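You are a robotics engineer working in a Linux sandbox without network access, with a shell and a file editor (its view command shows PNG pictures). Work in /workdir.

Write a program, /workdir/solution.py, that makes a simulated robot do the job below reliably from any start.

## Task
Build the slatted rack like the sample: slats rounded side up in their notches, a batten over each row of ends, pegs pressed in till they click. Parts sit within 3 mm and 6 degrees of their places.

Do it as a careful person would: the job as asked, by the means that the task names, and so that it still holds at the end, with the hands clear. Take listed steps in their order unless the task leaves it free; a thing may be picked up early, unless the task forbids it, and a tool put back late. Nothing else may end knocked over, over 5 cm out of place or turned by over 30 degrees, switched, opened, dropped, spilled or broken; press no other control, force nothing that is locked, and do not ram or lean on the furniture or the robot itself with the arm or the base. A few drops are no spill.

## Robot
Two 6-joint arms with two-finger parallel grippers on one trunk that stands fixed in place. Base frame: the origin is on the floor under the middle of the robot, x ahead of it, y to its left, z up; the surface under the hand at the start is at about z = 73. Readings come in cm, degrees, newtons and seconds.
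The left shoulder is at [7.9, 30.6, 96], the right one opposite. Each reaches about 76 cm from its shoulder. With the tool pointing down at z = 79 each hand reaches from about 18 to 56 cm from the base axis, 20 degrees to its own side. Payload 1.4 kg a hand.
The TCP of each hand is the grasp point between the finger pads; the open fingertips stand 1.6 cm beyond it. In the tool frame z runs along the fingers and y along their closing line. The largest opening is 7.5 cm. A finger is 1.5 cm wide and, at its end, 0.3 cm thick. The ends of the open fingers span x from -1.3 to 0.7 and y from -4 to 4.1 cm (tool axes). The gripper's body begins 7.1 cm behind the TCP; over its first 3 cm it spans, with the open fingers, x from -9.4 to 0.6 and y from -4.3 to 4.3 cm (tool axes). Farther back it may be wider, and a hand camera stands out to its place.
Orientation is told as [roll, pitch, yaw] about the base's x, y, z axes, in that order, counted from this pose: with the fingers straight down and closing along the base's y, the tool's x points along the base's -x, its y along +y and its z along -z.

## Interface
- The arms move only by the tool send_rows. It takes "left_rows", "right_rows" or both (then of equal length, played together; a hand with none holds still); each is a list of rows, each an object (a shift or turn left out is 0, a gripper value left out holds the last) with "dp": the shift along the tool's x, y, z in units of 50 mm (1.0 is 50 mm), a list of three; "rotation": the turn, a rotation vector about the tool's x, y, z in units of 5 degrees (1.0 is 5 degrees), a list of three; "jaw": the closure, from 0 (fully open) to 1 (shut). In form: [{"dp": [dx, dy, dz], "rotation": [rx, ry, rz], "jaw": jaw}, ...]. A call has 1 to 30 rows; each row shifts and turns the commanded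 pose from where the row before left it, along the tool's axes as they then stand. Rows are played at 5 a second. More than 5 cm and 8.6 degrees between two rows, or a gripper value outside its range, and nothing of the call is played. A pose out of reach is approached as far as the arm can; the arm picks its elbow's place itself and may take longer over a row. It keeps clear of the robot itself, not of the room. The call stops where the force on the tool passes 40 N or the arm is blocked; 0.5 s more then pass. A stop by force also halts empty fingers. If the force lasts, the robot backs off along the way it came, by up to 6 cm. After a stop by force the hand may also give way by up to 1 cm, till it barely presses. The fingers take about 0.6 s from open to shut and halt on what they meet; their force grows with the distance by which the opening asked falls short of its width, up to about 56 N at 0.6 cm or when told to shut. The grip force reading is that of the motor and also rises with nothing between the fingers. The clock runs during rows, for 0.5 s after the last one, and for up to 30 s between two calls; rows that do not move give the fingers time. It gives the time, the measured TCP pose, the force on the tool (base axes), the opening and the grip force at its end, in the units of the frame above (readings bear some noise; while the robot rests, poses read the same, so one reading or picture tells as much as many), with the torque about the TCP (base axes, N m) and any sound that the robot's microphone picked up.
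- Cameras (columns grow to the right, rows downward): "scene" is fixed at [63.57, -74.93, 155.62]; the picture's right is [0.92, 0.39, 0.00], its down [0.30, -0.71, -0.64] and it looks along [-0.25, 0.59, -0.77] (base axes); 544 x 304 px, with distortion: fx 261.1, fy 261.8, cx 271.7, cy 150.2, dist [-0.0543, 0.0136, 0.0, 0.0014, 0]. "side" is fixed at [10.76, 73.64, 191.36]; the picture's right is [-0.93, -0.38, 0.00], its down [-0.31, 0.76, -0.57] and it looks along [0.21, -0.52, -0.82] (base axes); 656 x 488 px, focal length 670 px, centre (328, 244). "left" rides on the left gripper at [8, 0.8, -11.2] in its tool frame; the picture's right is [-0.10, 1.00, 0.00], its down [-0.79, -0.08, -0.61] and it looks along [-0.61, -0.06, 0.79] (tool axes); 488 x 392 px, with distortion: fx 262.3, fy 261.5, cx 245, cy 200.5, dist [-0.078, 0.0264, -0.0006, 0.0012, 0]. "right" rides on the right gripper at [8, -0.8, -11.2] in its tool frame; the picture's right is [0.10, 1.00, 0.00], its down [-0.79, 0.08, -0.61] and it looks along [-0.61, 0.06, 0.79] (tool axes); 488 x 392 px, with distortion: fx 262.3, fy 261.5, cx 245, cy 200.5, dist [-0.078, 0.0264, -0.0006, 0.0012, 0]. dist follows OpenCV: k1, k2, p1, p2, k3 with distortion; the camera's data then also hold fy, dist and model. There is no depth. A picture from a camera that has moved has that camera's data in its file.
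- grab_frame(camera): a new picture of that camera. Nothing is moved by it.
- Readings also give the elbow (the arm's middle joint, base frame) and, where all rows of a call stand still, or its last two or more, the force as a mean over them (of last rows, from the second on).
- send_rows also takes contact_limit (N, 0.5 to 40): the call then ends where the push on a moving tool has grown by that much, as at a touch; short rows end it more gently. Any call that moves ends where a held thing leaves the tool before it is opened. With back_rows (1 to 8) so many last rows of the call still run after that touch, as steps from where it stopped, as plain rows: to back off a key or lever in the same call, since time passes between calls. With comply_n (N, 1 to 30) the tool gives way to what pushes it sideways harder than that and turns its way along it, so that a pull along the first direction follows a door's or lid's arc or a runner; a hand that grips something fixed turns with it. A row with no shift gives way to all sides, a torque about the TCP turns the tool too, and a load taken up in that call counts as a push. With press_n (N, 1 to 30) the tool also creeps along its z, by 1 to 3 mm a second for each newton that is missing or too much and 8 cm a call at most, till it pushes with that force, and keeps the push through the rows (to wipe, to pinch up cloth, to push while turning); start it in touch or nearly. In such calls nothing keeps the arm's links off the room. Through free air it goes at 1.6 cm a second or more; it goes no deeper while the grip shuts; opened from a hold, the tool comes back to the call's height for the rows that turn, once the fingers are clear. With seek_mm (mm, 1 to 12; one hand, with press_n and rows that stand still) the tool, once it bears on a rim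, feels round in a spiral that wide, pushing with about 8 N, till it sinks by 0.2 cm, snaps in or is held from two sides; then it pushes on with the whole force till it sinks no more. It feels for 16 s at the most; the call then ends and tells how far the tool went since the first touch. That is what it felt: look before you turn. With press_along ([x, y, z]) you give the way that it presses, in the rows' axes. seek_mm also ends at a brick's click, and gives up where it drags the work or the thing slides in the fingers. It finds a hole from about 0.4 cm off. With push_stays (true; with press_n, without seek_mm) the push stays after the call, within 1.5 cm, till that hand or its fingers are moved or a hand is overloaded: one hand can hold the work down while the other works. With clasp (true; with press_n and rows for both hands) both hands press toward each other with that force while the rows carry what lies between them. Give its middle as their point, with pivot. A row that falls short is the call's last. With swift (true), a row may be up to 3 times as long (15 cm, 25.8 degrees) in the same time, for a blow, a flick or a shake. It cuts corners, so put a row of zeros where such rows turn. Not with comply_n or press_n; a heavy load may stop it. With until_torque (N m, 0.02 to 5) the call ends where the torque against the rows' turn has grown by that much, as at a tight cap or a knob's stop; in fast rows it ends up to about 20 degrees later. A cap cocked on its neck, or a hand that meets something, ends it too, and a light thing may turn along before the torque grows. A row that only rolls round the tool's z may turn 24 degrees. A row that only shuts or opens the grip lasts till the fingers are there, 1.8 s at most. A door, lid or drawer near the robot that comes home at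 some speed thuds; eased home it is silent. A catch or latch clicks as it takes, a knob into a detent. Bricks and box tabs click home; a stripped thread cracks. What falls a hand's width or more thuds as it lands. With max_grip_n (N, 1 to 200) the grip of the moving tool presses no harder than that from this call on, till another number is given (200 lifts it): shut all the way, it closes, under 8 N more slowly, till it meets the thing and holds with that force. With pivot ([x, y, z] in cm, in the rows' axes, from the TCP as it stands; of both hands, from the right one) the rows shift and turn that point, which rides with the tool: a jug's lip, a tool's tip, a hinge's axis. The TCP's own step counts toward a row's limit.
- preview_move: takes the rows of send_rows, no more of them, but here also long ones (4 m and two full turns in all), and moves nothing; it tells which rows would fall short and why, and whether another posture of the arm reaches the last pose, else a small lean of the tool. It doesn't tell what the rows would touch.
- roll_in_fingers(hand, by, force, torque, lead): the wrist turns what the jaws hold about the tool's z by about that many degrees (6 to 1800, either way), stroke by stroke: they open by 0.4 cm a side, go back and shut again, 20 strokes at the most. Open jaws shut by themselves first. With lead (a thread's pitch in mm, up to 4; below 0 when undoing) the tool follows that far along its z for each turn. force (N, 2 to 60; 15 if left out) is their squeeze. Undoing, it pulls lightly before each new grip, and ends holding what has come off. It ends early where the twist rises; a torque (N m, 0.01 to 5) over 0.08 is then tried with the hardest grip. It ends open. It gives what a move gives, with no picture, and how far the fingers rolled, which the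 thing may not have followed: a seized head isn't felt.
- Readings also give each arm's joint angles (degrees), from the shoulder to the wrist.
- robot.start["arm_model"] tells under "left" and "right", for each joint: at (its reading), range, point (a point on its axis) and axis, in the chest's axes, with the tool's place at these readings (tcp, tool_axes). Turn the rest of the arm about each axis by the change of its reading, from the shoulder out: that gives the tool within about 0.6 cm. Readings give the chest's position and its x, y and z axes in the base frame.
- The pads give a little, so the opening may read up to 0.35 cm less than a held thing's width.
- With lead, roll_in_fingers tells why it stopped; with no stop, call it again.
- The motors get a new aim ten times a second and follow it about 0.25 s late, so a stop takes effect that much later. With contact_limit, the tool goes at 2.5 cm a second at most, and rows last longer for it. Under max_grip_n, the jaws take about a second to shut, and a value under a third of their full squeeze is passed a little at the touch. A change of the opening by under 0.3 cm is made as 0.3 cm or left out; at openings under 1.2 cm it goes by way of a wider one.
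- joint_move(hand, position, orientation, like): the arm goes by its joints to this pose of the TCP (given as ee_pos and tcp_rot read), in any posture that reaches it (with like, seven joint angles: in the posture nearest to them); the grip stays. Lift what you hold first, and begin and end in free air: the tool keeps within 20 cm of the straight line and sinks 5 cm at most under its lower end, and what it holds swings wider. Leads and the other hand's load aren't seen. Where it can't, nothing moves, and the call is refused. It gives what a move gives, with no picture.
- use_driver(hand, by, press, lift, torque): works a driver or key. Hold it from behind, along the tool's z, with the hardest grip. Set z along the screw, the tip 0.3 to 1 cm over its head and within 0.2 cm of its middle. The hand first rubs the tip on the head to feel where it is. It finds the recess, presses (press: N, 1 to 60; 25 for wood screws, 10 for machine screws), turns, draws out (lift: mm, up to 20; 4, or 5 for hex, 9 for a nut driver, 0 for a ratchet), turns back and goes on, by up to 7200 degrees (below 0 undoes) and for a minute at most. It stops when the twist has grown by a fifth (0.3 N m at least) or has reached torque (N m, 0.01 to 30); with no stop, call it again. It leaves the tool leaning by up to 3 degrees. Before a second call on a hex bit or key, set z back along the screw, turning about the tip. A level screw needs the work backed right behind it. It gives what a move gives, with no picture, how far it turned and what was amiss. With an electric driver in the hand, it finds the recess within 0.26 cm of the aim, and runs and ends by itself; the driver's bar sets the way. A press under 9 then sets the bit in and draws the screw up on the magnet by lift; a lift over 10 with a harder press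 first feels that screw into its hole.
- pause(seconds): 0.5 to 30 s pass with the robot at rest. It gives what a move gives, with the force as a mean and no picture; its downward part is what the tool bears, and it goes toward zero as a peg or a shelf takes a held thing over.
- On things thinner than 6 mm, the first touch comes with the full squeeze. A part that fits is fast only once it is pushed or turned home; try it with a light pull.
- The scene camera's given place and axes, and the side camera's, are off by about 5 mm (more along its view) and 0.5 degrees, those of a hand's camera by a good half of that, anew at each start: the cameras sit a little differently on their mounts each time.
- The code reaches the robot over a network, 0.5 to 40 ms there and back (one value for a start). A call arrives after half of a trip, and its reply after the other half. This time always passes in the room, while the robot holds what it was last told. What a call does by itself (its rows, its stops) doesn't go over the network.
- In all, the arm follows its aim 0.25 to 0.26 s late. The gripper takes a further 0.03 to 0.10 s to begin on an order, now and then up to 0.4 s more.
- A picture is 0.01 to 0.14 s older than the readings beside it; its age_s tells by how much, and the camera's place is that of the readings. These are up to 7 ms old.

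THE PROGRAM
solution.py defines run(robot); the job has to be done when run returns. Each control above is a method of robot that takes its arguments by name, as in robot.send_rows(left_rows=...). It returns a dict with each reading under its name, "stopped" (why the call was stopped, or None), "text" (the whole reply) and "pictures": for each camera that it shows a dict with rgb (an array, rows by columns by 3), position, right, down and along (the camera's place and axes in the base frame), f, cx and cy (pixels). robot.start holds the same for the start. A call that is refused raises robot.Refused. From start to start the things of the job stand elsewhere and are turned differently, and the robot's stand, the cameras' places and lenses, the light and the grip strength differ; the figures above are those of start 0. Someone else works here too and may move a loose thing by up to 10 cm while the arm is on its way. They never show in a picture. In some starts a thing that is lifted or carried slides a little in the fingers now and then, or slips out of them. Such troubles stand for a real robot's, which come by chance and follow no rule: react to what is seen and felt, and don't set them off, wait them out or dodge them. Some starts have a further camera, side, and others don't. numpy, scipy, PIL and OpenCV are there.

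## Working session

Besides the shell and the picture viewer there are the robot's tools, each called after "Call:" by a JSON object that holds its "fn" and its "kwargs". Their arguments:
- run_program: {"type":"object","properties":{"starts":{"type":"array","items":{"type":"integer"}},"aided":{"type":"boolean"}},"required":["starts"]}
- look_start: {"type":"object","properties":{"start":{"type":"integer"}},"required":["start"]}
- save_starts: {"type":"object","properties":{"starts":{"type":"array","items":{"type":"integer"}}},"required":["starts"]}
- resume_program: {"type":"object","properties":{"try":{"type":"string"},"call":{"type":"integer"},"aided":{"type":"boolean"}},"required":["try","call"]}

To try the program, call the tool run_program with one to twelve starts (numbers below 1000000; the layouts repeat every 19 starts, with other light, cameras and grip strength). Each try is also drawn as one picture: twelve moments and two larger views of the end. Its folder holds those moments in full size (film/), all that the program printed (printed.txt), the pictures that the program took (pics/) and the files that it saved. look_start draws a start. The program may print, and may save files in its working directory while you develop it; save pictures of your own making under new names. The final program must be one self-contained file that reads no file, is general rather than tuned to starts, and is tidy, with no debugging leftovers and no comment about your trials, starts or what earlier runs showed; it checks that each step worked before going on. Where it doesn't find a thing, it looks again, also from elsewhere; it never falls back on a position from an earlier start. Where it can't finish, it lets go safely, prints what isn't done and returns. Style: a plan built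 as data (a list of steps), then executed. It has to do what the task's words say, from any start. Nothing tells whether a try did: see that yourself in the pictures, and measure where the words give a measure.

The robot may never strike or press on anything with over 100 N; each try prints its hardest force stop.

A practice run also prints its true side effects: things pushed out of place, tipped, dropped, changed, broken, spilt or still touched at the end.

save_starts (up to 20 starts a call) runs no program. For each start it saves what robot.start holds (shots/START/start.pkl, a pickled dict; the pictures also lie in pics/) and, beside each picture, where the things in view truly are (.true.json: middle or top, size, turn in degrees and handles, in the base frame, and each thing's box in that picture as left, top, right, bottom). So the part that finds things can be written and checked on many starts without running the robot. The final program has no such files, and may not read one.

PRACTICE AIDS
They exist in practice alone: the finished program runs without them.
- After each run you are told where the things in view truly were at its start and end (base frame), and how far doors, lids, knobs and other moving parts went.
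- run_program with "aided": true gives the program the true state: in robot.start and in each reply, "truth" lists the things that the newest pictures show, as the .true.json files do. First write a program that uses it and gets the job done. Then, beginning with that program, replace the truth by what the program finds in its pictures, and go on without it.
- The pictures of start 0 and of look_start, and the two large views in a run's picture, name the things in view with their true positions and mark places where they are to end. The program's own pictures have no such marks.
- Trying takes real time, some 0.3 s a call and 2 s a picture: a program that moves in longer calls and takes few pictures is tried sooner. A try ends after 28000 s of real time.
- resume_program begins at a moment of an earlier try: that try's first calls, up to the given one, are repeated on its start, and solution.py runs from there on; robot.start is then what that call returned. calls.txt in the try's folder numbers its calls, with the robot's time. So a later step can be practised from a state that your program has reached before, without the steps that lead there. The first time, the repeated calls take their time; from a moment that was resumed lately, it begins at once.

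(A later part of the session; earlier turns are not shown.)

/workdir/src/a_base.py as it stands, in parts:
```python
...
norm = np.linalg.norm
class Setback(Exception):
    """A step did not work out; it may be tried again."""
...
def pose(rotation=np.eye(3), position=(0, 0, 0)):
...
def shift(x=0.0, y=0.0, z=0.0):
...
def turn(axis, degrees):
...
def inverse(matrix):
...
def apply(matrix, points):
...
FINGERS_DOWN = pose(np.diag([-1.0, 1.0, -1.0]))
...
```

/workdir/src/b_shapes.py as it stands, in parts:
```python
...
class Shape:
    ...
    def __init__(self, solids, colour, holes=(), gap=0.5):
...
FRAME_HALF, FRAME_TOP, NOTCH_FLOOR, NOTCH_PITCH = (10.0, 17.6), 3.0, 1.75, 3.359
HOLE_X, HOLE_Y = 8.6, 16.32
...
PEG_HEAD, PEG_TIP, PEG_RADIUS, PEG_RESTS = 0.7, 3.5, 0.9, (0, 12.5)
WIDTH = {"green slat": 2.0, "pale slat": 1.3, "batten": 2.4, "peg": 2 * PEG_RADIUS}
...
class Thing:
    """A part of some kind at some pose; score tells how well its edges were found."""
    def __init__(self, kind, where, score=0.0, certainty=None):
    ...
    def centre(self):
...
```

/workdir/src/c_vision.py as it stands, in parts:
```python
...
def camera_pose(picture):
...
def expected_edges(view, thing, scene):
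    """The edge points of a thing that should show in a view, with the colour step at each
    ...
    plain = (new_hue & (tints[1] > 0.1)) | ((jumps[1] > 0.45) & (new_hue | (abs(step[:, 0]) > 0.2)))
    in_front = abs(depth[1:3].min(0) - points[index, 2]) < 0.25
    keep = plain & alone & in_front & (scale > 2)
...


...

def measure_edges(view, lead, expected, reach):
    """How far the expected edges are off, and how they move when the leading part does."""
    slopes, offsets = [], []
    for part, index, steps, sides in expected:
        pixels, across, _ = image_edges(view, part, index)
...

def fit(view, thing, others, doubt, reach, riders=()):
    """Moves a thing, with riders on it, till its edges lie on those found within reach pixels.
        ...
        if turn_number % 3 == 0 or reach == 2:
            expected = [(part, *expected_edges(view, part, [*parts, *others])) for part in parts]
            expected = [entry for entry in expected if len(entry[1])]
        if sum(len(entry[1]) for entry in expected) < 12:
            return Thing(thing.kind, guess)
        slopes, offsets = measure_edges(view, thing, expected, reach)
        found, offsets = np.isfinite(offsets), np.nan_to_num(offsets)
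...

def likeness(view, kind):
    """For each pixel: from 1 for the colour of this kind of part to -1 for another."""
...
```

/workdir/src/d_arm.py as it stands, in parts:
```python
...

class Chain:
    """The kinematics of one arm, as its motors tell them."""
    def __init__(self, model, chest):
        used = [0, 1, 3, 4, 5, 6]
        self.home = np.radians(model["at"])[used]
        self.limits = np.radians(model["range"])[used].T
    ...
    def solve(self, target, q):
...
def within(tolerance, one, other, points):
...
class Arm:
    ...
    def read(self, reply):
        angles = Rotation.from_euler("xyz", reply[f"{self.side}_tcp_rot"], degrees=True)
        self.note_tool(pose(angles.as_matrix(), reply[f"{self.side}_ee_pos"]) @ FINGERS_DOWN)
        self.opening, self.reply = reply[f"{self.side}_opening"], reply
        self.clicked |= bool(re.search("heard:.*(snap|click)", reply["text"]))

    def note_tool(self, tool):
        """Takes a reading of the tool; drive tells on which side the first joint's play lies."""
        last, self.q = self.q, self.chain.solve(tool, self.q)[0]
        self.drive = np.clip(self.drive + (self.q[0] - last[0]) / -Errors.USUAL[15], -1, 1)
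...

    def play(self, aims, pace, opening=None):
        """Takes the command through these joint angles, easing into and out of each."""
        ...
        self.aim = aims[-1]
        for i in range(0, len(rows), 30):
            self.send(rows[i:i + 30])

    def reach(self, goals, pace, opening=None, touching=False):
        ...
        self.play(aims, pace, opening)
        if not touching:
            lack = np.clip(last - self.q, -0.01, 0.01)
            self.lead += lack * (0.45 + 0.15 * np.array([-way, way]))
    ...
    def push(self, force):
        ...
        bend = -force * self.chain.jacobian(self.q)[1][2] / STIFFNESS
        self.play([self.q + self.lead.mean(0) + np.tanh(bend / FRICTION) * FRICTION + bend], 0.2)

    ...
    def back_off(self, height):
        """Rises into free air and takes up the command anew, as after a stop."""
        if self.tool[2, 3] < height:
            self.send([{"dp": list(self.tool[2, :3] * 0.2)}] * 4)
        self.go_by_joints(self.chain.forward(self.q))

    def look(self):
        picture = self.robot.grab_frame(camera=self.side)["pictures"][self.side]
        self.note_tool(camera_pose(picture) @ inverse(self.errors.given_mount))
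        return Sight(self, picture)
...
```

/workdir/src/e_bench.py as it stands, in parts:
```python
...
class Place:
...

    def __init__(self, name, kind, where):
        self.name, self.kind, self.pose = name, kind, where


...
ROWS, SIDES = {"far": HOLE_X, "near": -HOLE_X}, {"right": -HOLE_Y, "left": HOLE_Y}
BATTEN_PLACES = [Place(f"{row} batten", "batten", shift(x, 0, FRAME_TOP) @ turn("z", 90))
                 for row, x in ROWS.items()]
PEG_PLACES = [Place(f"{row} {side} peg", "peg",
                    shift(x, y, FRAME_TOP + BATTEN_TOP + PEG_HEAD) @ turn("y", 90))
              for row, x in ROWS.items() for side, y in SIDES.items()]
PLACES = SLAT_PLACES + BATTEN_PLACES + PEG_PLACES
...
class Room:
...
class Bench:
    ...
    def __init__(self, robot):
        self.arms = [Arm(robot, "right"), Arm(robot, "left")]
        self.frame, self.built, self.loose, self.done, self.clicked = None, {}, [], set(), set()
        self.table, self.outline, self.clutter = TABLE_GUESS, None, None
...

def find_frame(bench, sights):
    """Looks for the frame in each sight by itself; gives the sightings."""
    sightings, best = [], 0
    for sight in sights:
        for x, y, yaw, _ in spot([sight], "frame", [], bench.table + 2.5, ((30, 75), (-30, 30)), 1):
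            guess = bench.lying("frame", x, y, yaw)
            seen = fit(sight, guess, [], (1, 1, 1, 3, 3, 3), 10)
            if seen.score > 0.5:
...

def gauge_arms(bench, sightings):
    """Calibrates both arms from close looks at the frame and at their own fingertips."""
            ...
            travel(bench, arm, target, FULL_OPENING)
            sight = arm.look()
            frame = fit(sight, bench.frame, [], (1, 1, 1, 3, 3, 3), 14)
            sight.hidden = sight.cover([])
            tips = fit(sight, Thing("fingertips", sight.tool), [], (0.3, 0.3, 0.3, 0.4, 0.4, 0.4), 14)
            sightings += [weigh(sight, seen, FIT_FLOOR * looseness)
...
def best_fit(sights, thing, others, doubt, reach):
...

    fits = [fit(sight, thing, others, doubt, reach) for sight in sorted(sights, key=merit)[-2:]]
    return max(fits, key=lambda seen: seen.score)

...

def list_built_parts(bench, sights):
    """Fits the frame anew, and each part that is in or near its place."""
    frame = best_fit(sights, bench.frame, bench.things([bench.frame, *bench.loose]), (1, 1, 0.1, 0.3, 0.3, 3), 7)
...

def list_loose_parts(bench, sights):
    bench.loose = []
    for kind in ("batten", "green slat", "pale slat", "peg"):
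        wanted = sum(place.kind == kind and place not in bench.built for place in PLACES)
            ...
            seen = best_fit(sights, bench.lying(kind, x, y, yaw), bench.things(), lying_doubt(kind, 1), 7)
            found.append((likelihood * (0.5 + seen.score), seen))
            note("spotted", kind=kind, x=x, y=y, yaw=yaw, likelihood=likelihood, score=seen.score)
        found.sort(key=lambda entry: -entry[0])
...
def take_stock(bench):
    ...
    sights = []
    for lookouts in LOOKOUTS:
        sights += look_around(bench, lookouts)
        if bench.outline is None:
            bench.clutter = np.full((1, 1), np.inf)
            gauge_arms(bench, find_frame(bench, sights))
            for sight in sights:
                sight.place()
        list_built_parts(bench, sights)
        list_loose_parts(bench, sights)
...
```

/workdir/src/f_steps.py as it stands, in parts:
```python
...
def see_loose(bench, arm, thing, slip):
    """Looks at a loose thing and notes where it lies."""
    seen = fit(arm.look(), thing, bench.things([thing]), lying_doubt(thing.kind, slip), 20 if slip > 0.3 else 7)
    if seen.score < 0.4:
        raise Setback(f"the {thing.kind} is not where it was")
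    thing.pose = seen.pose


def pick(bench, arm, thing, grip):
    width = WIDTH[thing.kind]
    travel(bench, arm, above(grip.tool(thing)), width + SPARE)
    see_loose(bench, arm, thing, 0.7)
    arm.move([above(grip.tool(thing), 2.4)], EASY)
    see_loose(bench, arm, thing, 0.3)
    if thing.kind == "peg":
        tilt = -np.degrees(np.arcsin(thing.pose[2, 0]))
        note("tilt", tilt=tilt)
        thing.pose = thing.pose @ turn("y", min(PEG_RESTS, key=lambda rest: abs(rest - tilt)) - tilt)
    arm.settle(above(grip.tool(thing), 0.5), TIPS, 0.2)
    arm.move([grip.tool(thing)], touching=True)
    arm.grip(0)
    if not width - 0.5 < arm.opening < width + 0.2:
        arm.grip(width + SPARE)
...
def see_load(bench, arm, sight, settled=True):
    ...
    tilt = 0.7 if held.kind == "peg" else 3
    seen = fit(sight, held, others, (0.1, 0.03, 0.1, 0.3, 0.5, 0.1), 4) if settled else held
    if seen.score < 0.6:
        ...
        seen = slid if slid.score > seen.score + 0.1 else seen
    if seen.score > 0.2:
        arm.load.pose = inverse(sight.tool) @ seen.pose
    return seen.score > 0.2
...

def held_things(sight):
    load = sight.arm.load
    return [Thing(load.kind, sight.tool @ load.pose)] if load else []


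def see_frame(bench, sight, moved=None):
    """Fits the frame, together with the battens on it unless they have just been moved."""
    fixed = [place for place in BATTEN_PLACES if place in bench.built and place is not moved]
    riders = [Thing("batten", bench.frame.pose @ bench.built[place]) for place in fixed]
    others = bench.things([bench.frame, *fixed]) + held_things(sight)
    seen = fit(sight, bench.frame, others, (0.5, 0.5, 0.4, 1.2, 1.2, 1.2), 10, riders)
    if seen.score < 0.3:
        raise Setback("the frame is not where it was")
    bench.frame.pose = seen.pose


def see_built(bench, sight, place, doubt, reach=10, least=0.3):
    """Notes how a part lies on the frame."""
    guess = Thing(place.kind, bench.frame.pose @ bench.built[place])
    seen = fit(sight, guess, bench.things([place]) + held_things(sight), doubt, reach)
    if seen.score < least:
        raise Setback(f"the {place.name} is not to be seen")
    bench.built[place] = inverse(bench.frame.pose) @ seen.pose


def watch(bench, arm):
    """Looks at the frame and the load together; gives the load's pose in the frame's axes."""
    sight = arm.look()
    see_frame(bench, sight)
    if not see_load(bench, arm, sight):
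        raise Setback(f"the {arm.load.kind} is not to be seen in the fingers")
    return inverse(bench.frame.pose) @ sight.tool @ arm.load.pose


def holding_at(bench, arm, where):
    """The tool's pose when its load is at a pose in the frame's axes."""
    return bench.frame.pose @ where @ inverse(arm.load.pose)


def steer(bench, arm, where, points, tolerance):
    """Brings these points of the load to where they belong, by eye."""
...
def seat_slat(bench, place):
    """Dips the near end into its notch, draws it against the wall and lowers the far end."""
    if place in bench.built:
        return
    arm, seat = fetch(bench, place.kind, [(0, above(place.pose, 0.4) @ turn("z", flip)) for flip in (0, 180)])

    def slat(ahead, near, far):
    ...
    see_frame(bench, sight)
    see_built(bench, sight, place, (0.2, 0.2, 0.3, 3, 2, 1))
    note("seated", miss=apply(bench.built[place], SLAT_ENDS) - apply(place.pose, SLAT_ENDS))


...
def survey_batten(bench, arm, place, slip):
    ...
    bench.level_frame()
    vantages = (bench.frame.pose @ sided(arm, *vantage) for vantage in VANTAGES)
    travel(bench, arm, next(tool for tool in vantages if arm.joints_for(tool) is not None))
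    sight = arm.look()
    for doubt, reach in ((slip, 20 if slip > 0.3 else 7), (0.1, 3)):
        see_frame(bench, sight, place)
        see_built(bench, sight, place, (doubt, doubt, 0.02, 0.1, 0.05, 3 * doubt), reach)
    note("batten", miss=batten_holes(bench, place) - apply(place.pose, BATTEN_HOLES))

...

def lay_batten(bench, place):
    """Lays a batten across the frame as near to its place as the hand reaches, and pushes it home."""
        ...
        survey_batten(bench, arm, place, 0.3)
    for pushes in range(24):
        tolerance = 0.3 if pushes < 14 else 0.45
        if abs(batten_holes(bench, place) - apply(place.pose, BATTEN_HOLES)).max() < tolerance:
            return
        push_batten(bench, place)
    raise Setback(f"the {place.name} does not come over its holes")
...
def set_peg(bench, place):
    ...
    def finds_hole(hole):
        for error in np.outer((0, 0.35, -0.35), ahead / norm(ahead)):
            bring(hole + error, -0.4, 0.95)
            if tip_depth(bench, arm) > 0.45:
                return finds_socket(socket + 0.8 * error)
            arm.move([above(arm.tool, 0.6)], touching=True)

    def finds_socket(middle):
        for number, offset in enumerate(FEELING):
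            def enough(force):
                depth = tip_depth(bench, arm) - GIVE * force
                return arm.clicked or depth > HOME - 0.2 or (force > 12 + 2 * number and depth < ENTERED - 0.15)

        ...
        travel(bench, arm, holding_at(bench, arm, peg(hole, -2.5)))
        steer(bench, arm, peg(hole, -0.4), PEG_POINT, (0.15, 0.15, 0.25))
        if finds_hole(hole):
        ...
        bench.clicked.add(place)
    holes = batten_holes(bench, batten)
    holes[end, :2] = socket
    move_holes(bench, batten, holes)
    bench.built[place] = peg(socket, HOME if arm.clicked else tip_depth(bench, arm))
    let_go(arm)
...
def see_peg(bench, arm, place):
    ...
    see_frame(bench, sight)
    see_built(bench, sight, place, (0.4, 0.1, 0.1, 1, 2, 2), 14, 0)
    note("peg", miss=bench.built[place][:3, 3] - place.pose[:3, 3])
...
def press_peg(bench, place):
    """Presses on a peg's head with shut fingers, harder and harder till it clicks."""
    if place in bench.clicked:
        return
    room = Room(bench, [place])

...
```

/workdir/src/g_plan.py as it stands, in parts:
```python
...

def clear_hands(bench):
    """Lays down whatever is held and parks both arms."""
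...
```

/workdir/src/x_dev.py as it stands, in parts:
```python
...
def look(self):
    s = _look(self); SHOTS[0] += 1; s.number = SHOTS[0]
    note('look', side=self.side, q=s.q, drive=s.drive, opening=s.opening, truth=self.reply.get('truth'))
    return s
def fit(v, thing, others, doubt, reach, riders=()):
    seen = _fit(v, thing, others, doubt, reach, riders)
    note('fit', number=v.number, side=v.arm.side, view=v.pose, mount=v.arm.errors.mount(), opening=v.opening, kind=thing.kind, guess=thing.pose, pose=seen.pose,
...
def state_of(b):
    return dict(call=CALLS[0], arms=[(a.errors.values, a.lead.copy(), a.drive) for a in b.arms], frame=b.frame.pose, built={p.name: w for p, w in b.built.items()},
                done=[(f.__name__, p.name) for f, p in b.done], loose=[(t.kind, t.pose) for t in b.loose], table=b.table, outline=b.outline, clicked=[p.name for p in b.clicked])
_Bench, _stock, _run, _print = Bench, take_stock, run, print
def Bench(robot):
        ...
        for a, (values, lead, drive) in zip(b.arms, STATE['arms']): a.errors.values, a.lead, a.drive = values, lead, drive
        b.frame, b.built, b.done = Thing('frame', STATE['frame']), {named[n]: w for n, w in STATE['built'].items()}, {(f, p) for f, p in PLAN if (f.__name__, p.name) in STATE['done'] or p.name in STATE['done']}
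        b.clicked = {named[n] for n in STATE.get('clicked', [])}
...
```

```bash
cd /workdir && python - <<'E'
def edit(p,*pairs):
    s=open(p).read()
    for a,b in pairs:
        assert s.count(a)>=1,(p,a[:60]); s=s.replace(a,b)
    open(p,'w').write(s)
def between(p,a,b,new):
    s=open(p).read(); i=s.index(a); j=s.index(b,i) if b else len(s); open(p,'w').write(s[:i]+new+s[j:])
open('tmp/ed.py','w').write('''def edit(p,*pairs):
    p='/workdir/src/'+p+'.py'; s=open(p).read()
    for a,b in pairs:
        assert s.count(a)>=1,(p,a[:60]); s=s.replace(a,b)
    open(p,'w').write(s)
def between(p,a,b,new):
    p='/workdir/src/'+p+'.py'; s=open(p).read(); i=s.index(a); j=s.index(b,i) if b else len(s); open(p,'w').write(s[:i]+new+s[j:])
''')
E
cp -r src tmp/src_022 && python - <<'E'
exec(open('/workdir/tmp/ed.py').read())
edit('c_vision',
('''    in_front = abs(''','''    plain &= new_hue | (thing.kind != "peg")
    in_front = abs('''),
('def measure_edges(view, lead, expected, reach):','def measure_edges(lead, expected, reach):'),
('    for part, index, steps, sides in expected:','    for view, part, index, steps, sides in expected:'),
('def fit(view, thing, others, doubt, reach, riders=()):','def fit(views, thing, others, doubt, reach, riders=()):'),
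('''[(part, *expected_edges(view, part, [*parts, *others])) for part in parts]
            expected = [entry for entry in expected if len(entry[1])]
        if sum(len(entry[1]) for''','''[(view, part, *expected_edges(view, part, [*parts, *others]))
                        for view in views for part in parts]
            expected = [entry for entry in expected if len(entry[2])]
        if sum(len(entry[2]) for'''),
('measure_edges(view, thing, expected, reach)','measure_edges(thing, expected, reach)'),
('''def likeness(view''','''def best_of(things, enough=np.inf):
    """The first thing with a score that is enough, or else the one with the highest."""
    best = None
    for thing in things:
        if best is None or thing.score > best.score:
            best = thing
        if best.score > enough:
            break
    return best


def likeness(view'''))
edit('d_arm',
('def play(self, aims, pace, opening=None):','def play(self, aims, pace, opening=None, rows_per_call=30):'),
('''range(0, len(rows), 30):
            self.send(rows[i:i + 30])''','''range(0, len(rows), rows_per_call):
            self.send(rows[i:i + rows_per_call])'''),
('''        self.play([self.q + self.lead.mean(0) + np.tanh(bend / FRICTION) * FRICTION + bend], 0.2)''',
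'''        aim = self.q + self.lead.mean(0) + np.tanh(bend / FRICTION) * FRICTION + bend
        self.play([aim], 0.2, rows_per_call=3)'''))

edit('e_bench',
('''    def __init__(self, name, kind, where):
        self.name, self.kind, self.pose = name, kind, where
''','''    def __init__(self, name, kind, where, rests_on=()):
        self.name, self.kind, self.pose, self.rests_on = name, kind, where, rests_on
'''),
('shift(x, 0, FRAME_TOP) @ turn("z", 90))','shift(x, 0, FRAME_TOP) @ turn("z", 90), SLAT_PLACES)'),
('''@ turn("y", 90))
              for row, x in ROWS.items() for side''','''@ turn("y", 90), [batten])
              for batten, (row, x) in zip(BATTEN_PLACES, ROWS.items()) for side'''),
('self.frame, self.built, self.loose, self.done, self.clicked = None, {}, [], set(), set()','self.frame, self.built, self.loose, self.clicked = None, {}, [], set()'),
('frame = fit(sight, bench.frame','frame = fit([sight], bench.frame'),('tips = fit(sight,','tips = fit([sight],'),
('''    fits = [fit(sight, thing, others, doubt, reach) for sight in sorted(sights, key=merit)[-2:]]
    return max(fits, key=lambda seen: seen.score)''','''    return best_of(fit([sight], thing, others, doubt, reach) for sight in sorted(sights, key=merit)[-2:])'''),
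('''            gauge_arms(bench, find_frame(bench, sights))
            for sight in sights:
                sight.place()
''','''            gauge_arms(bench, [weigh(sight, seen, FIT_FLOOR) for sight, seen in find_frame(bench, sights, 1, 0.5)])
'''),
('''        list_built_parts(bench, sights)
''','''        for sight in sights:
            sight.place()
        list_built_parts(bench, anchored(bench, sights))
'''))
between('e_bench','def find_frame','def gauge_arms','''def held_things(sight):
    load = sight.arm.load
    return [Thing(load.kind, sight.tool @ load.pose)] if load else []


def fit_frame(bench, sight, guess, doubt, reach, riding=()):
    """Fits the frame from a guess of its pose, together with the parts at the riding places."""
    parts = {place: Thing(place.kind, guess @ where) for place, where in bench.built.items()}
    riders = [parts.pop(place) for place in riding if place in parts]
    others = [*parts.values(), *bench.loose, *held_things(sight)]
    return fit([sight], Thing("frame", guess), others, doubt, reach, riders)


def find_frame(bench, sights, doubt, least):
    """Looks for the frame in each sight by itself; gives the sights with what they show."""
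    found = []
    for sight in sights:
        spots = spot([sight], "frame", [], bench.table + 2.5, ((30, 75), (-30, 30)), 1)
        guesses = [bench.frame] * bool(bench.frame) + [bench.lying("frame", *place[:3]) for place in spots]
        seen = best_of((fit_frame(bench, sight, guess.pose, doubt * np.repeat([1, 3], 3), 10)
                        for guess in guesses), 0.6)
        if seen and seen.score > least:
            found.append((sight, seen))
    if not found:
        raise Setback("the frame is not to be seen")
    bench.frame = Thing("frame", best_of(seen for _, seen in found).pose)
    return found


def anchored(bench, sights):
    """Finds the frame anew; gives the sights that show it, placed so that they agree on it."""
    found = find_frame(bench, sights, 0.4, 0.25)
    bench.level_frame()
    found = [(sight, seen) for sight, seen in found if norm(seen.centre - bench.frame.centre) < 1]
    for sight, seen in found:
        sight.pose = bench.frame.pose @ inverse(seen.pose) @ sight.pose
    return [sight for sight, _ in found]


''')
between('e_bench','def list_built_parts','def list_loose_parts','''def likely_poses(bench, place):
    """The poses in which a part may be found at its place, the likeliest first."""
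    poses = [bench.built[place]] if place in bench.built else []
    if place.kind == "peg":
        return poses + [shift(z=height) @ place.pose for height in (0, 0.6, 1.2, 1.7)]
    poses.append(place.pose)
    if place.kind == "batten":
        for angle, sign, end in itertools.product((3.5, 7, 10.5, 14), (1, -1), (-HOLE_Y, HOLE_Y)):
            poses.append(place.pose @ shift(end) @ turn("z", sign * angle) @ shift(-end))
    return poses


def see_built(bench, sights, place, doubt, reach, least=0.3):
    """Notes how a part lies at its place; tells whether it was seen there."""
    others = bench.things([place]) + held_things(sights[0])
    guesses = (Thing(place.kind, bench.frame.pose @ where) for where in likely_poses(bench, place))
    seen = best_of((best_fit(sights, guess, others, doubt, reach) for guess in guesses), 0.65)
    note("built", name=place.name, score=seen.score, known=place in bench.built)
    if seen.score > least:
        bench.built[place] = inverse(bench.frame.pose) @ seen.pose
    return seen.score > least


def list_built_parts(bench, sights):
    """Checks the parts that were built in, and looks for others that have come to their places."""
    for place in PLACES:
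        if place in bench.built or all(below in bench.built for below in place.rests_on):
            doubt, reach = ((0.4, 0.4, 0.03, 0.1, 0.1, 1.5), 10) if place.kind == "batten" else ((0.15, 0.15, 0.15, 1, 0.5, 0.5), 4)
            least = 0 if place in bench.clicked else 0.3 if place in bench.built else 0.55
            if not see_built(bench, sights, place, doubt, reach, least) and place not in bench.clicked:
                bench.built.pop(place, None)


''')
edit('e_bench',('''    for lookouts in LOOKOUTS:
        sights += look_around(bench, lookouts)
''','''    for lookouts in LOOKOUTS:
        sights += look_around(bench, lookouts)
        bench.loose = []
'''),('''def list_loose_parts(bench, sights):
    bench.loose = []
''','''def list_loose_parts(bench, sights):
'''),
('''            found.append((likelihood * (0.5 + seen.score), seen))
''','''            in_frame = apply(inverse(bench.frame.pose), seen.centre)
            if not (np.array(SAMPLE[0][0][:2]) < in_frame[:2]).all() or in_frame[1] > SAMPLE[0][1][1]:
                found.append((likelihood * (0.5 + seen.score), seen))
'''))

edit('f_steps',
('''    seen = fit(arm.look(), thing, bench''','''    sight = arm.look()
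    seen = fit([sight], thing, bench'''),
('''    thing.pose = seen.pose


def pick''','''    thing.pose = seen.pose
    return sight


def rest_peg(peg, sight, floor):
    """Corrects what one sight tells badly, a peg's tilt and distance, by how it rests on a floor."""
    seen = -np.degrees(np.arcsin(peg.pose[2, 0]))
    tilt = min(PEG_RESTS, key=lambda rest: abs(rest - seen))
    height = floor - apply(turn("y", tilt), peg.shape.corners)[:, 2].min()
    ray = peg.centre - sight.pose[:3, 3]
    note("tilt", tilt=seen, dz=height - peg.centre[2], at=peg.centre)
    peg.pose = shift(*ray / ray[2] * (height - peg.centre[2])) @ peg.pose @ turn("y", tilt - seen)


def pick'''),
('''    see_loose(bench, arm, thing, 0.3)
    if thing.kind == "peg":
        tilt = -np.degrees(np.arcsin(thing.pose[2, 0]))
        note("tilt", tilt=tilt)
        thing.pose = thing.pose @ turn("y", min(PEG_RESTS, key=lambda rest: abs(rest - tilt)) - tilt)
''','''    sight = see_loose(bench, arm, thing, 0.3)
'''),
('''    arm.move([grip.tool(thing)], touching=True)
    arm.grip(0)
''','''    arm.move([above(grip.tool(thing), -0.7 * (thing.kind == "peg"))], touching=True)
    if thing.kind == "peg":
        rest_peg(thing, sight, apply(arm.tool, finger_points(width))[:, 2].min())
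    arm.grip(0)
'''),
('fit(sight, held,','fit([sight], held,'),
('''    if seen.score > 0.2:
        arm.load.pose''','''    if held.kind == "peg":
        camera = sight.pose[:3, 3]
        seen.pose[:3, 3] = camera + (seen.centre - camera) * norm(held.centre - camera) / norm(seen.centre - camera)
    if seen.score > 0.2:
        arm.load.pose'''))
between('f_steps','def held_things','def watch','''def see_frame(bench, sight, moved=None):
    """Fits the frame, together with the battens on it unless they have just been moved."""
    riding = [place for place in BATTEN_PLACES if place is not moved]
    seen = fit_frame(bench, sight, bench.frame.pose, (0.5, 0.5, 0.4, 1.2, 1.2, 1.2), 10, riding)
    if seen.score < 0.25:
        raise Setback("the frame is not where it was")
    bench.frame.pose = seen.pose


''')
edit('f_steps',
('''    if place in bench.built:
        return
    arm, seat = fetch(bench, place.kind''','''    arm, seat = fetch(bench, place.kind'''),
('''    see_built(bench, sight, place, (0.2, 0.2, 0.3, 3, 2, 1))
    note("seated", miss=apply(bench.built[place], SLAT_ENDS) - apply(place.pose, SLAT_ENDS))
''','''    seen = see_built(bench, [sight], place, (0.2, 0.2, 0.3, 3, 2, 1), 10)
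    note("seated", miss=apply(bench.built[place], SLAT_ENDS) - apply(place.pose, SLAT_ENDS))
    if not seen or not within((0.8, 0.5, 0.7), bench.built[place], place.pose, SLAT_ENDS):
        del bench.built[place]
        raise Setback(f"the {place.name} does not lie in its notches")
'''),
('''    vantages = (bench.frame.pose @ sided(arm, *vantage) for vantage in VANTAGES)
    travel(bench, arm, next(tool for tool in vantages if arm.joints_for(tool) is not None))
''','''    vantages = [bench.frame.pose @ sided(arm, *vantage) for vantage in VANTAGES]
    travel(bench, arm, min(vantages, key=lambda tool: arm.joints_for(tool) is None))
'''),
('''        see_built(bench, sight, place, (doubt, doubt, 0.02, 0.1, 0.05, 3 * doubt), reach)
''','''        if not see_built(bench, [sight], place, (doubt, doubt, 0.02, 0.1, 0.05, 3 * doubt), reach):
            raise Setback(f"the {place.name} is not where it was")
'''),
('''    if place in bench.built:
        return
    batten = min(BATTEN_PLACES, key=lambda other: abs(other.pose[0, 3] - place.pose[0, 3]))
''','''    batten, = place.rests_on
'''),
('bring(hole + error, -0.4, 0.95)','bring(hole + error, -0.6, 0.95)'),('arm.move([above(arm.tool, 0.6)], touching=True)','arm.move([above(arm.tool, 0.9)], touching=True)'),
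('steer(bench, arm, peg(hole, -0.4), PEG_POINT','steer(bench, arm, peg(hole, -0.6), PEG_POINT'),
('''    def finds_socket(middle):
''','''    def finds_socket(middle):
        holes = batten_holes(bench, batten)
        holes[end, :2] = socket
        move_holes(bench, batten, holes)
'''),
('''    holes = batten_holes(bench, batten)
    holes[end, :2] = socket
    move_holes(bench, batten, holes)
    bench.built[place] = peg''','''    bench.built[place] = peg'''),
('see_built(bench, sight, place, (0.4, 0.1, 0.1, 1, 2, 2), 14, 0)','see_built(bench, [sight], place, (0.2, 0.1, 0.1, 1, 1, 1), 7)'),
('''    if place in bench.clicked:
        return
    room''','''    room'''),
('''    for pushes in range(24):
        tolerance = 0.3 if pushes < 14 else 0.45
        if abs(batten_holes(bench, place) - apply(place.pose, BATTEN_HOLES)).max() < tolerance:
            return
''','''    for pushes in range(24):
        if is_over_holes(bench, place, 0.3 if pushes < 14 else 0.45):
            return
'''),
('''def lay_batten''','''def is_over_holes(bench, place, tolerance=0.6):
    if place not in bench.built:
        return False
    return abs(batten_holes(bench, place) - apply(place.pose, BATTEN_HOLES)).max() < tolerance


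def lay_batten'''))
between('g_plan','def clear_hands',None,'''def lay_aside(bench, arm):
    """Puts what an arm holds on the nearest free spot of the table."""
    room = Room(bench)
    for spot in free_spots(bench, room, arm.load.kind, arm.tool[:3, 3]):
        if any(takes(room, spot, [(0, arm, arm.hold)])):
            return put_down(bench, arm, spot)
    raise Setback(f"no free spot for the {arm.load.kind}")


def clear_hands(bench):
    """Lays down whatever is held and parks both arms."""
    for arm in bench.arms:
        if arm.load and arm.load.kind == "peg" and is_stuck(bench, arm):
            arm.load = None
            arm.grip(WIDTH["peg"] + SPARE)
        if arm.aim is None:
            arm.back_off(bench.table + 14)
        if arm.load and arm.opening < WIDTH[arm.load.kind] - 0.5:
            arm.load = None
        if arm.tool[2, 3] < bench.table + 9:
            arm.move([above(arm.tool, 3)], 0.3, touching=True)
        if arm.load:
            lay_aside(bench, arm)
    for arm in bench.arms:
        if bench.clutter is not None:
            travel(bench, arm, parked(arm))
        else:
            arm.go_by_joints(parked(arm))


def is_in(bench, place):
    return place in bench.built


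def has_clicked(bench, place):
    return place in bench.clicked


# Each step is an action, its place, and the test of whether it is done.
PLAN = ([(seat_slat, place, is_in) for place in SLAT_PLACES]
        + [(lay_batten, place, is_over_holes) for place in BATTEN_PLACES]
        + [(action, place, test) for place in PEG_PLACES
           for action, test in ((set_peg, is_in), (press_peg, has_clicked))])
ROUNDS = 8


def steps_left(bench):
    return ((action, place) for action, place, is_done in PLAN if not is_done(bench, place))


def run(robot):
    """Takes stock and works through the steps that are left, till a look finds them all done."""
    bench = Bench(robot)
    for _ in range(ROUNDS):
        try:
            clear_hands(bench)
            take_stock(bench)
            if not any(steps_left(bench)):
                break
            for action, place in steps_left(bench):
                action(bench, place)
                bench.level_frame()
        except (Setback, robot.Refused) as setback:
            print("Setback:", setback)
    clear_hands(bench)
    undone = [f"{action.__name__} ({place.name})" for action, place in steps_left(bench)]
    print("Not done: " + ", ".join(undone) if undone else "The rack is built.")
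''')
edit('x_dev',
('''def fit(v, thing, others, doubt, reach, riders=()):
    seen = _fit(v, thing,''','''def fit(views, thing, others, doubt, reach, riders=()):
    v = views[0]; seen = _fit(views, thing,'''),
('''
                done=[(f.__name__, p.name) for f, p in b.done], ''',''' '''),
("b.frame, b.built, b.done = Thing('frame', STATE['frame']), {named[n]: w for n, w in STATE['built'].items()}, {(f, p) for f, p in PLAN if (f.__name__, p.name) in STATE['done'] or p.name in STATE['done']}","b.frame, b.built = Thing('frame', STATE['frame']), {named[n]: w for n, w in STATE['built'].items()}"),
("note('look', side","note('look', real=time.time(), side"))
E
python tmp/mk.py 016 "far right peg"
```

```text
resume 016_start0 call 355
```

Call:
{"fn": "resume_program", "kwargs": {"try": "016_start0", "call": 355, "aided": true}}

```text
start 0: the program ran to its end; ended at 735 s after 95 calls; force stops 7, the hardest at 178 N; side effects: none; picture: runs/023_start0/film.png
truly, at the start (base frame, cm): notched rack frame middle [50.8, -6.6, 74.5], turned -88.0 degrees; wide green slat middle [51.6, 21.9, 73.6], turned -88.0 degrees; narrow pale slat middle [45.5, 35.6, 73.6], turned -96.0 degrees; narrow pale slat middle [33.8, 22.1, 73.6], turned -41.0 degrees; narrow pale slat middle [54.7, 30.7, 73.6], turned -87.0 degrees; wide green slat middle [60.2, -40.8, 73.6], turned 99.0 degrees; narrow pale slat middle [52.8, 15.2, 73.6], turned -84.0 degrees; narrow pale slat middle [47.3, -27.0, 73.6], turned -89.0 degrees; narrow pale slat middle [57.1, -31.0, 73.6], turned -92.0 degrees; wide green slat middle [46.0, -50.6, 73.6], turned 100.0 degrees; dark batten middle [31.0, -5.0, 73.5], turned -90.0 degrees; dark batten middle [35.4, -5.4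, 73.5], turned -89.0 degrees; wooden peg middle [44.2, -43.2, 73.9], turned -57.0 degrees; wooden peg middle [26.2, -9.4, 73.9], turned 102.0 degrees; wooden peg middle [25.9, -20.8, 73.7], turned 167.0 degrees; wooden peg middle [41.1, -35.1, 73.7], turned 52.0 degrees
truly, at the end (base frame, cm): notched rack frame middle [50.7, -6.6, 74.5], turned -88.0 degrees; wide green slat middle [50.3, 6.7, 75.4], turned -88.0 degrees; narrow pale slat middle [50.4, 3.4, 75.4], turned -88.0 degrees; narrow pale slat middle [50.7, -3.3, 75.4], turned -88.0 degrees; narrow pale slat middle [50.6, 0.0, 75.4], turned -88.0 degrees; wide green slat middle [50.8, -6.6, 75.4], turned 92.0 degrees; narrow pale slat middle [50.9, -10.0, 75.4], turned -88.0 degrees; narrow pale slat middle [51.0, -13.4, 75.4], turned -88.0 degrees; narrow pale slat middle [51.2, -16.7, 75.4], turned -88.0 degrees; wide green slat middle [51.3, -20.0, 75.4], turned 92.0 degrees; dark batten middle [37.1, -8.3, 73.5], turned -88.0 degrees; dark batten middle [59.1, -6.3, 76.6], turned -87.0 degrees; wooden peg middle [59.9, -22.6, 76.3], turned -105.0 degrees; wooden peg middle [26.2, -9.4, 73.9], turned 102.0 degrees; wooden peg middle [25.9, -20.8, 73.7], turned 167.0 degrees; wooden peg middle [41.1, -35.1, 73.7], turned 52.0 degrees
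[stock 8: 4+11] 15 
 16 Setback: the frame is not where it was

 16 Setback: right arm stopped: stopped in row 30 (right hand): the arm was blocked (hand on something outside); the comman

 16 Setback: right arm stopped: out of reach

 16 Setback: right arm stopped: out of reach

 16 Setback: right arm stopped: out of reach

 16 Setback: right arm stopped: out of reach

 16 Setback: right arm stopped: out of reach

 16 Setback: right arm stopped: out of reach
ool, 3)], 0.3, touching=True)
    ~~~~~~~~^^^^^^^^^^^^^^^^^^^^^^^^^^^^^^^^^^^^^^^^^^
  File "solution.py", line 676, in move
    self.reach(goals, pace, **options)
    ~~~~~~~~~~^^^^^^^^^^^^^^^^^^^^^^^^
  File "solution.py", line 1676, in reach
    q0 = self.q; _reach(self, goals, pace, opening, touching)
                 ~~~~~~^^^^^^^^^^^^^^^^^^^^^^^^^^^^^^^^^^^^^^
  File "solution.py", line 666, in reach
    self.play(aims, pace, opening)
    ~~~~~~~~~^^^^^^^^^^^^^^^^^^^^^
  File "solution.py", line 651, in play
    self.send(rows[i:i + rows_per_call])
    ~~~~~~~~~^^^^^^^^^^^^^^^^^^^^^^^^^^^
  File "solution.py", line 1671, in send
    try: _send(self, rows, **options)
         ~~~~~^^^^^^^^^^^^^^^^^^^^^^^
  File "solution.py", line 634, in send
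    raise Setback(f"{self.side} arm stopped: {self.reply['stopped'] or 'out of reach'}")
<run_path>.Setback: right arm stopped: out of reach
```

```bash
cd /workdir; python tmp/log.py 023 list 9 16 fit tip steer tilt seat fetch peg built | cut -c1-130;  python tmp/log.py 023 list 15 16 send setback | cut -c1-330 | head -24; python tmp/log.py 023 show 14 15 16 k=1 cols=3
```

```text
9 fit frame 0.94 d[0.07 0.03 0.   0.22 0.41 0.03] at [50.66 -6.4  73.06]
9 fit batten 0.87 d[ 0.   -0.01 -0.01  0.01  0.   -0.02] at [59.08 -6.08 76.  ]
9 built name=far batten score=0.87 known=True
9 fit frame 0.77 d[-0.   -0.01 -0.01  0.08  0.03  0.02] at [50.66 -6.41 73.05]
9 fit batten 0.87 d[-0.   -0.01 -0.    0.01  0.    0.06] at [59.09 -6.1  75.99]
9 built name=far batten score=0.87 known=True
9 fetch side=right cost=5.0 along=-0.45 lean=30
10 fit peg 0.50 d[ 0.23 -0.04 -0.16  0.   -0.54 -2.22] at [ 43.15 -41.97  73.85]
11 fit peg 0.78 d[-0.01  0.02 -0.04 -0.   -0.24  0.61] at [ 43.16 -41.95  73.82]
11 tilt tilt=-0.37 dz=0.08 at=[43.16, -41.95, 73.82]
12 fit peg 0.89 d[ 0.06  0.02  0.13  0.01 -0.37  0.14] at [ 42.8  -41.83  78.24]
12 seat yaw=-104.01 q=[-10.0, 77.81, 51.03, 47.89, 31.81, 92.52]
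13 fit frame 0.69 d[-0.05  0.13  0.04 -0.3   0.39  0.09] at [50.61 -6.29 73.09]
13 fit peg 0.70 d[ 0.   -0.    0.    0.    0.11 -0.  ] at [ 59.69 -22.33  83.1 ]
13 steer miss=[[-0.05, -0.07, 1.93]]
14 fit frame 0.69 d[ 0.06 -0.08 -0.01 -0.14  0.27  0.04] at [50.67 -6.36 73.08]
14 fit peg 0.81 d[ 0.    0.01  0.01 -0.   -0.08  0.01] at [ 59.78 -22.29  81.19]
14 steer miss=[[-0.03, -0.0, 0.03]]
14 tip at=[-0.03, 0.06, -0.89] F=[-3.8, 1.5, 2.1]
14 tip at=[-0.11, -0.01, -0.97] F=[1.0, -0.4, 2.0]
14 tip at=[-0.15, 0.03, -1.32] F=[1.7, -0.4, 3.6]
14 tip at=[-0.19, 0.09, -1.67] F=[1.1, -0.1, 6.9]
14 tip at=[-0.25, 0.11, -1.91] F=[0.9, -0.5, 10.0]
14 tip at=[-0.27, 0.13, -2.12] F=[-0.6, 0.5, 13.5]
14 tip at=[-0.34, 0.2, -3.07] F=[0.5, 0.0, 14.6]
14 tip at=[-0.08, 0.08, -2.61] F=[-1.0, -0.2, 1.8]
15 fit frame 0.70 d[-0.07  0.08  0.04  0.03 -0.11  0.01] at [50.6  -6.28 73.12]
15 fit peg 0.91 d[ 0.04 -0.03 -0.01 -0.   -0.03 -0.02] at [ 59.85 -22.24  77.76]
15 built name=far right peg score=0.91 known=True
15 peg miss=[-0.03, 0.02, -0.04]
16 fit frame 0.00 d[0. 0. 0. 0. 0. 0.] at [50.6  -6.28 73.05]
15 send right 27 t702.9 [ 35.38 -11.4   57.2 ] o3.14 F[3.0, 1.4, -0.4] 
16 setback why=Setback: the frame is not where it was
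16 send right 30 t710.0 [ 35.15 -11.06  57.24] o3.14 F[2.2, 0.7, 3.2] ['stops so far: 1', 'stopped in row 30 (right hand): the arm was blocked (hand on something outside); the commanded pose is now the measured one']
16 setback why=Setback: right arm stopped: stopped in row 30 (right hand): the arm was blocked (hand on something outside); the commanded pose is now the measured one
16 send right 4 t711.4 [ 35.15 -11.07  57.24] o3.14 F[3.0, 1.7, 0.1] ['stops so far: 1']
16 send right 6 t713.5 [ 35.1  -10.97  57.25] o3.14 F[2.2, 1.1, -0.7] ['stops so far: 2, the hardest at 75 N']
16 setback why=Setback: right arm stopped: out of reach
16 send right 4 t714.8 [ 35.11 -10.99  57.25] o3.14 F[2.9, 2.3, -1.7] ['stops so far: 2, the hardest at 75 N']
16 send right 7 t717.1 [ 34.74 -10.06  57.5 ] o3.14 F[0.0, 1.7, 0.0] ['stops so far: 3, the hardest at 103 N']
16 setback why=Setback: right arm stopped: out of reach
16 send right 4 t718.4 [ 34.75 -10.08  57.5 ] o3.14 F[6.0, 3.5, -0.2] ['stops so far: 3, the hardest at 103 N']
16 send right 6 t720.6 [34.61 -9.8  57.54] o3.14 F[0.8, 2.1, -0.6] ['stops so far: 4, the hardest at 169 N']
16 setback why=Setback: right arm stopped: out of reach
16 send right 4 t721.9 [34.6  -9.81 57.54] o3.14 F[2.8, 1.1, -0.6] ['stops so far: 4, the hardest at 169 N']
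16 send right 6 t724.1 [34.58 -9.74 57.55] o3.14 F[2.4, 1.9, 0.8] ['stops so far: 5, the hardest at 178 N']
16 setback why=Setback: right arm stopped: out of reach
16 send right 4 t725.4 [34.55 -9.7  57.55] o3.14 F[3.4, 2.4, -0.7] ['stops so far: 5, the hardest at 178 N']
16 send right 6 t727.6 [34.53 -9.66 57.56] o3.14 F[-1.7, -0.9, 1.0] ['stops so far: 6, the hardest at 178 N']
16 setback why=Setback: right arm stopped: out of reach
16 send right 4 t728.9 [34.5  -9.61 57.56] o3.14 F[1.7, 0.4, -1.2] ['stops so far: 6, the hardest at 178 N']
16 send right 6 t731.1 [34.48 -9.55 57.58] o3.14 F[-1.0, -0.4, -0.6] ['stops so far: 7, the hardest at 178 N']
16 setback why=Setback: right arm stopped: out of reach
16 send right 4 t732.4 [34.48 -9.57 57.58] o3.14 F[4.8, 2.4, -0.4] ['stops so far: 7, the hardest at 178 N']
16 send right 6 t734.7 [34.45 -9.49 57.59] o3.14 F[0.5, -0.3, -0.3] ['stops so far: 8, the hardest at 178 N']
```

View /workdir/runs/023_start0/film.png

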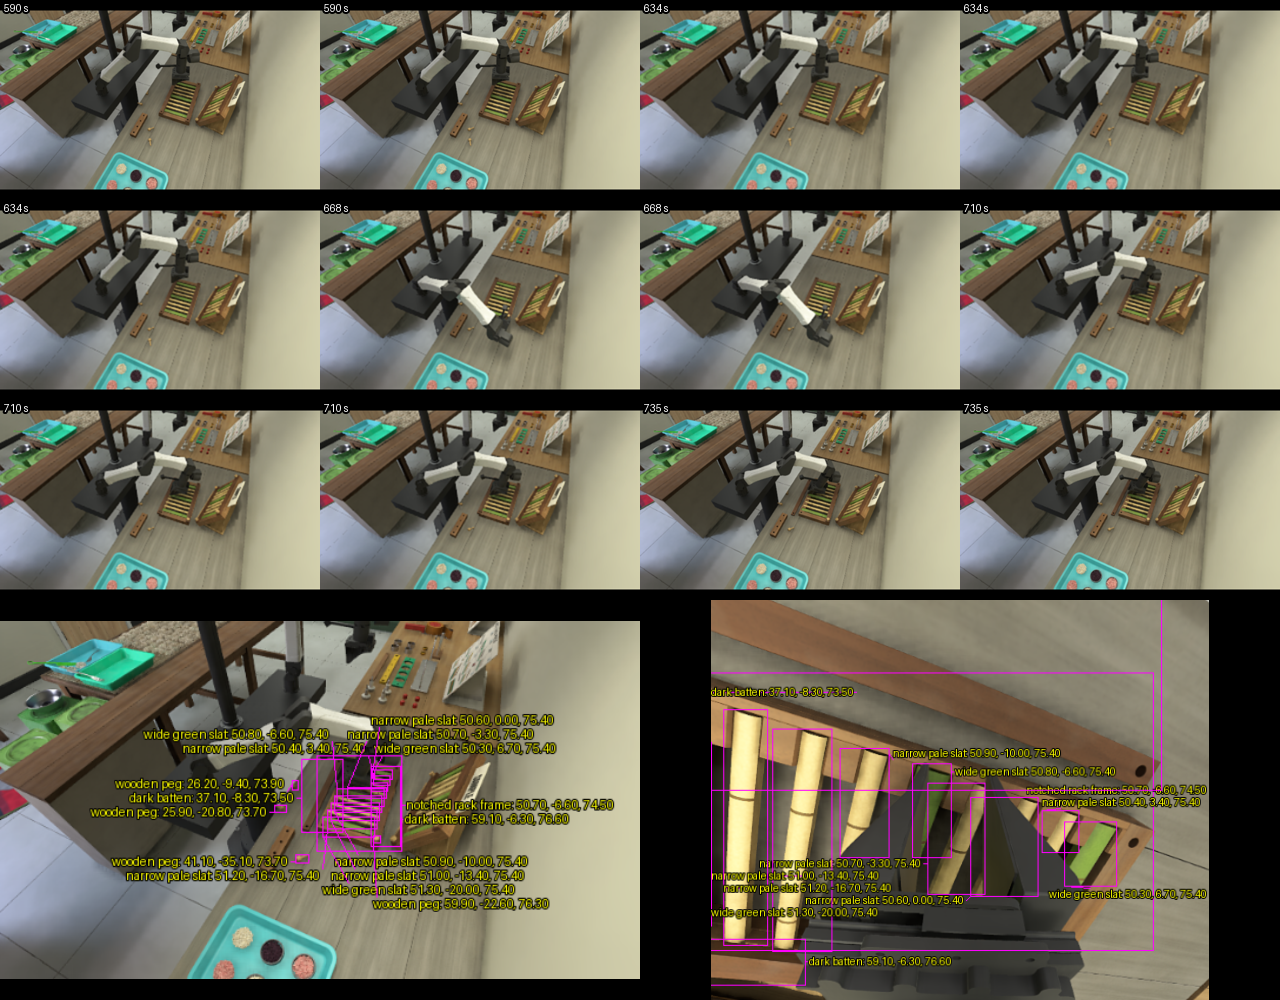

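View /workdir/tmp/a.png

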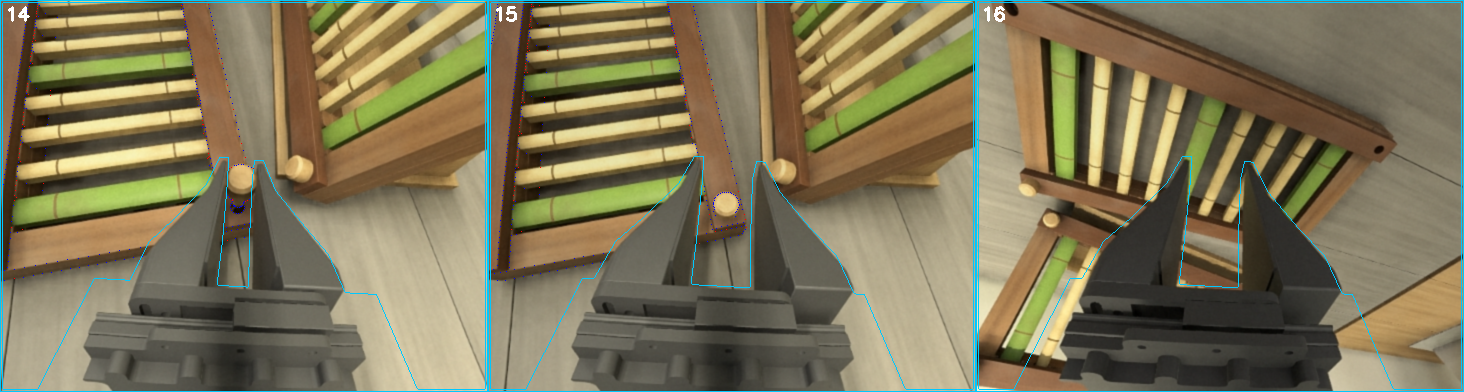

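```bash
cd /workdir && python - <<'E'
exec(open('/workdir/tmp/ed.py').read())
edit('d_arm',
('''        used = [0, 1, 3, 4, 5, 6]
''',''),('[used]','[JOINTS]'),
('''class Chain:''','''JOINTS = [0, 1, 3, 4, 5, 6]      # of the seven angles in a reading, those that move


class Chain:'''),
('''        self.note_tool(pose(angles.as_matrix(), reply[f"{self.side}_ee_pos"]) @ FINGERS_DOWN)
''','''        self.note_tool(pose(angles.as_matrix(), reply[f"{self.side}_ee_pos"]) @ FINGERS_DOWN,
                       np.radians(reply[f"{self.side}_joint angles"])[JOINTS])
'''),
('''    def note_tool(self, tool):
        """Takes a reading of the tool; drive tells on which side the first joint's play lies."""
        last, self.q = self.q, self.chain.solve(tool, self.q)[0]''','''    def note_tool(self, tool, angles):
        """Refines the joint angles by the tool's reading, and follows the first joint's play."""
        last, self.q = self.q, self.chain.solve(tool, angles)[0]'''),
('self.note_tool(camera_pose(picture) @ inverse(self.errors.given_mount))','self.note_tool(camera_pose(picture) @ inverse(self.errors.given_mount), self.q)'),
('''        if not touching:
            lack''','''        if abs(last - self.q).max() > (0.2 if touching else 0.08):
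            self.aim = None
            raise Setback(f"the {self.side} arm is held back")
        if not touching:
            lack'''),
('''        if self.tool[2, 3] < height:
            self.send([{"dp": list(self.tool[2, :3] * 0.2)}] * 4)
''','''        rise = int(height - self.tool[2, 3])
        if rise > 0:
            self.send([{"dp": list(self.tool[2, :3] / 5)}] * rise)
'''))
E
python - <<'E'
exec(open('/workdir/tmp/log.py').read().split("if __name__")[0])
L,_=load('023'); t=[e['real'] for e in L if e['tag']=='look']; print(np.diff(t).round(0), time.strftime('%T',time.gmtime(t[0])),time.strftime('%T',time.gmtime(t[-1])))
for run in ('016','020','022'):
    L,_=load(run); print(run,np.percentile([np.degrees(abs(e['goal']-e['q']).max()) for e in L if e['tag']=='reach' and not e['touching']],[50,99,100]),np.percentile([np.degrees(abs(e['goal']-e['q']).max()) for e in L if e['tag']=='reach' and e['touching']],[50,99,100]))
E
python tmp/mk.py 016 "far right peg"
```

```text
[  4.   3.   2.   4.   2.   3.   3.  29.   7.   2.  12.  15.  15. 109.   8.] 12:47:41 12:51:19
016 [0.42 1.2  2.99] [0.37 2.45 3.06]
020 [0.41 1.28 1.42] [0.54 1.3  1.4 ]
022 [0.48 1.28 1.69] [0.72 1.4  1.44]
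resume 016_start0 call 355
```

Call:
{"fn": "resume_program", "kwargs": {"try": "016_start0", "call": 355, "aided": true}}

```text
start 0: the program ran to its end; ended at 1246 s after 383 calls; force stops 0; side effects: none; picture: runs/024_start0/film.png
truly, at the start (base frame, cm): notched rack frame middle [50.8, -6.6, 74.5], turned -88.0 degrees; wide green slat middle [51.6, 21.9, 73.6], turned -88.0 degrees; narrow pale slat middle [45.5, 35.6, 73.6], turned -96.0 degrees; narrow pale slat middle [33.8, 22.1, 73.6], turned -41.0 degrees; narrow pale slat middle [54.7, 30.7, 73.6], turned -87.0 degrees; wide green slat middle [60.2, -40.8, 73.6], turned 99.0 degrees; narrow pale slat middle [52.8, 15.2, 73.6], turned -84.0 degrees; narrow pale slat middle [47.3, -27.0, 73.6], turned -89.0 degrees; narrow pale slat middle [57.1, -31.0, 73.6], turned -92.0 degrees; wide green slat middle [46.0, -50.6, 73.6], turned 100.0 degrees; dark batten middle [31.0, -5.0, 73.5], turned -90.0 degrees; dark batten middle [35.4, -5.4, 73.5], turned -89.0 degrees; wooden peg middle [44.2, -43.2, 73.9], turned -57.0 degrees; wooden peg middle [26.2, -9.4, 73.9], turned 102.0 degrees; wooden peg middle [25.9, -20.8, 73.7], turned 167.0 degrees; wooden peg middle [41.1, -35.1, 73.7], turned 52.0 degrees
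truly, at the end (base frame, cm): notched rack frame middle [50.8, -6.6, 74.5], turned -88.0 degrees; wide green slat middle [50.2, 6.8, 75.4], turned -88.0 degrees; narrow pale slat middle [50.3, 3.4, 75.4], turned -88.0 degrees; narrow pale slat middle [50.7, -3.2, 75.4], turned -88.0 degrees; narrow pale slat middle [50.5, 0.1, 75.4], turned -88.0 degrees; wide green slat middle [50.8, -6.6, 75.4], turned 92.0 degrees; narrow pale slat middle [50.9, -10.0, 75.4], turned -88.0 degrees; narrow pale slat middle [51.1, -13.3, 75.4], turned -88.0 degrees; narrow pale slat middle [51.2, -16.7, 75.4], turned -88.0 degrees; wide green slat middle [51.4, -20.0, 75.4], turned 92.0 degrees; dark batten middle [42.1, -7.0, 76.6], turned -88.0 degrees; dark batten middle [59.4, -6.3, 76.6], turned -88.0 degrees; wooden peg middle [60.0, -22.5, 76.3], turned -103.0 degrees; wooden peg middle [42.8, -23.2, 76.3], turned -99.0 degrees; wooden peg middle [58.7, 10.0, 76.3], turned -122.0 degrees; wooden peg middle [41.5, 9.3, 76.3], turned -72.0 degrees
[stock 8: 4+11] 16 
 25 Setback: right arm stopped: stopped in row 3 (right hand): the arm was blocked; the commanded pose is now the measured 
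[stock 33: 2+13] 35 42 60 [stock 68: 0+15] 
 68 The rack is built.
```

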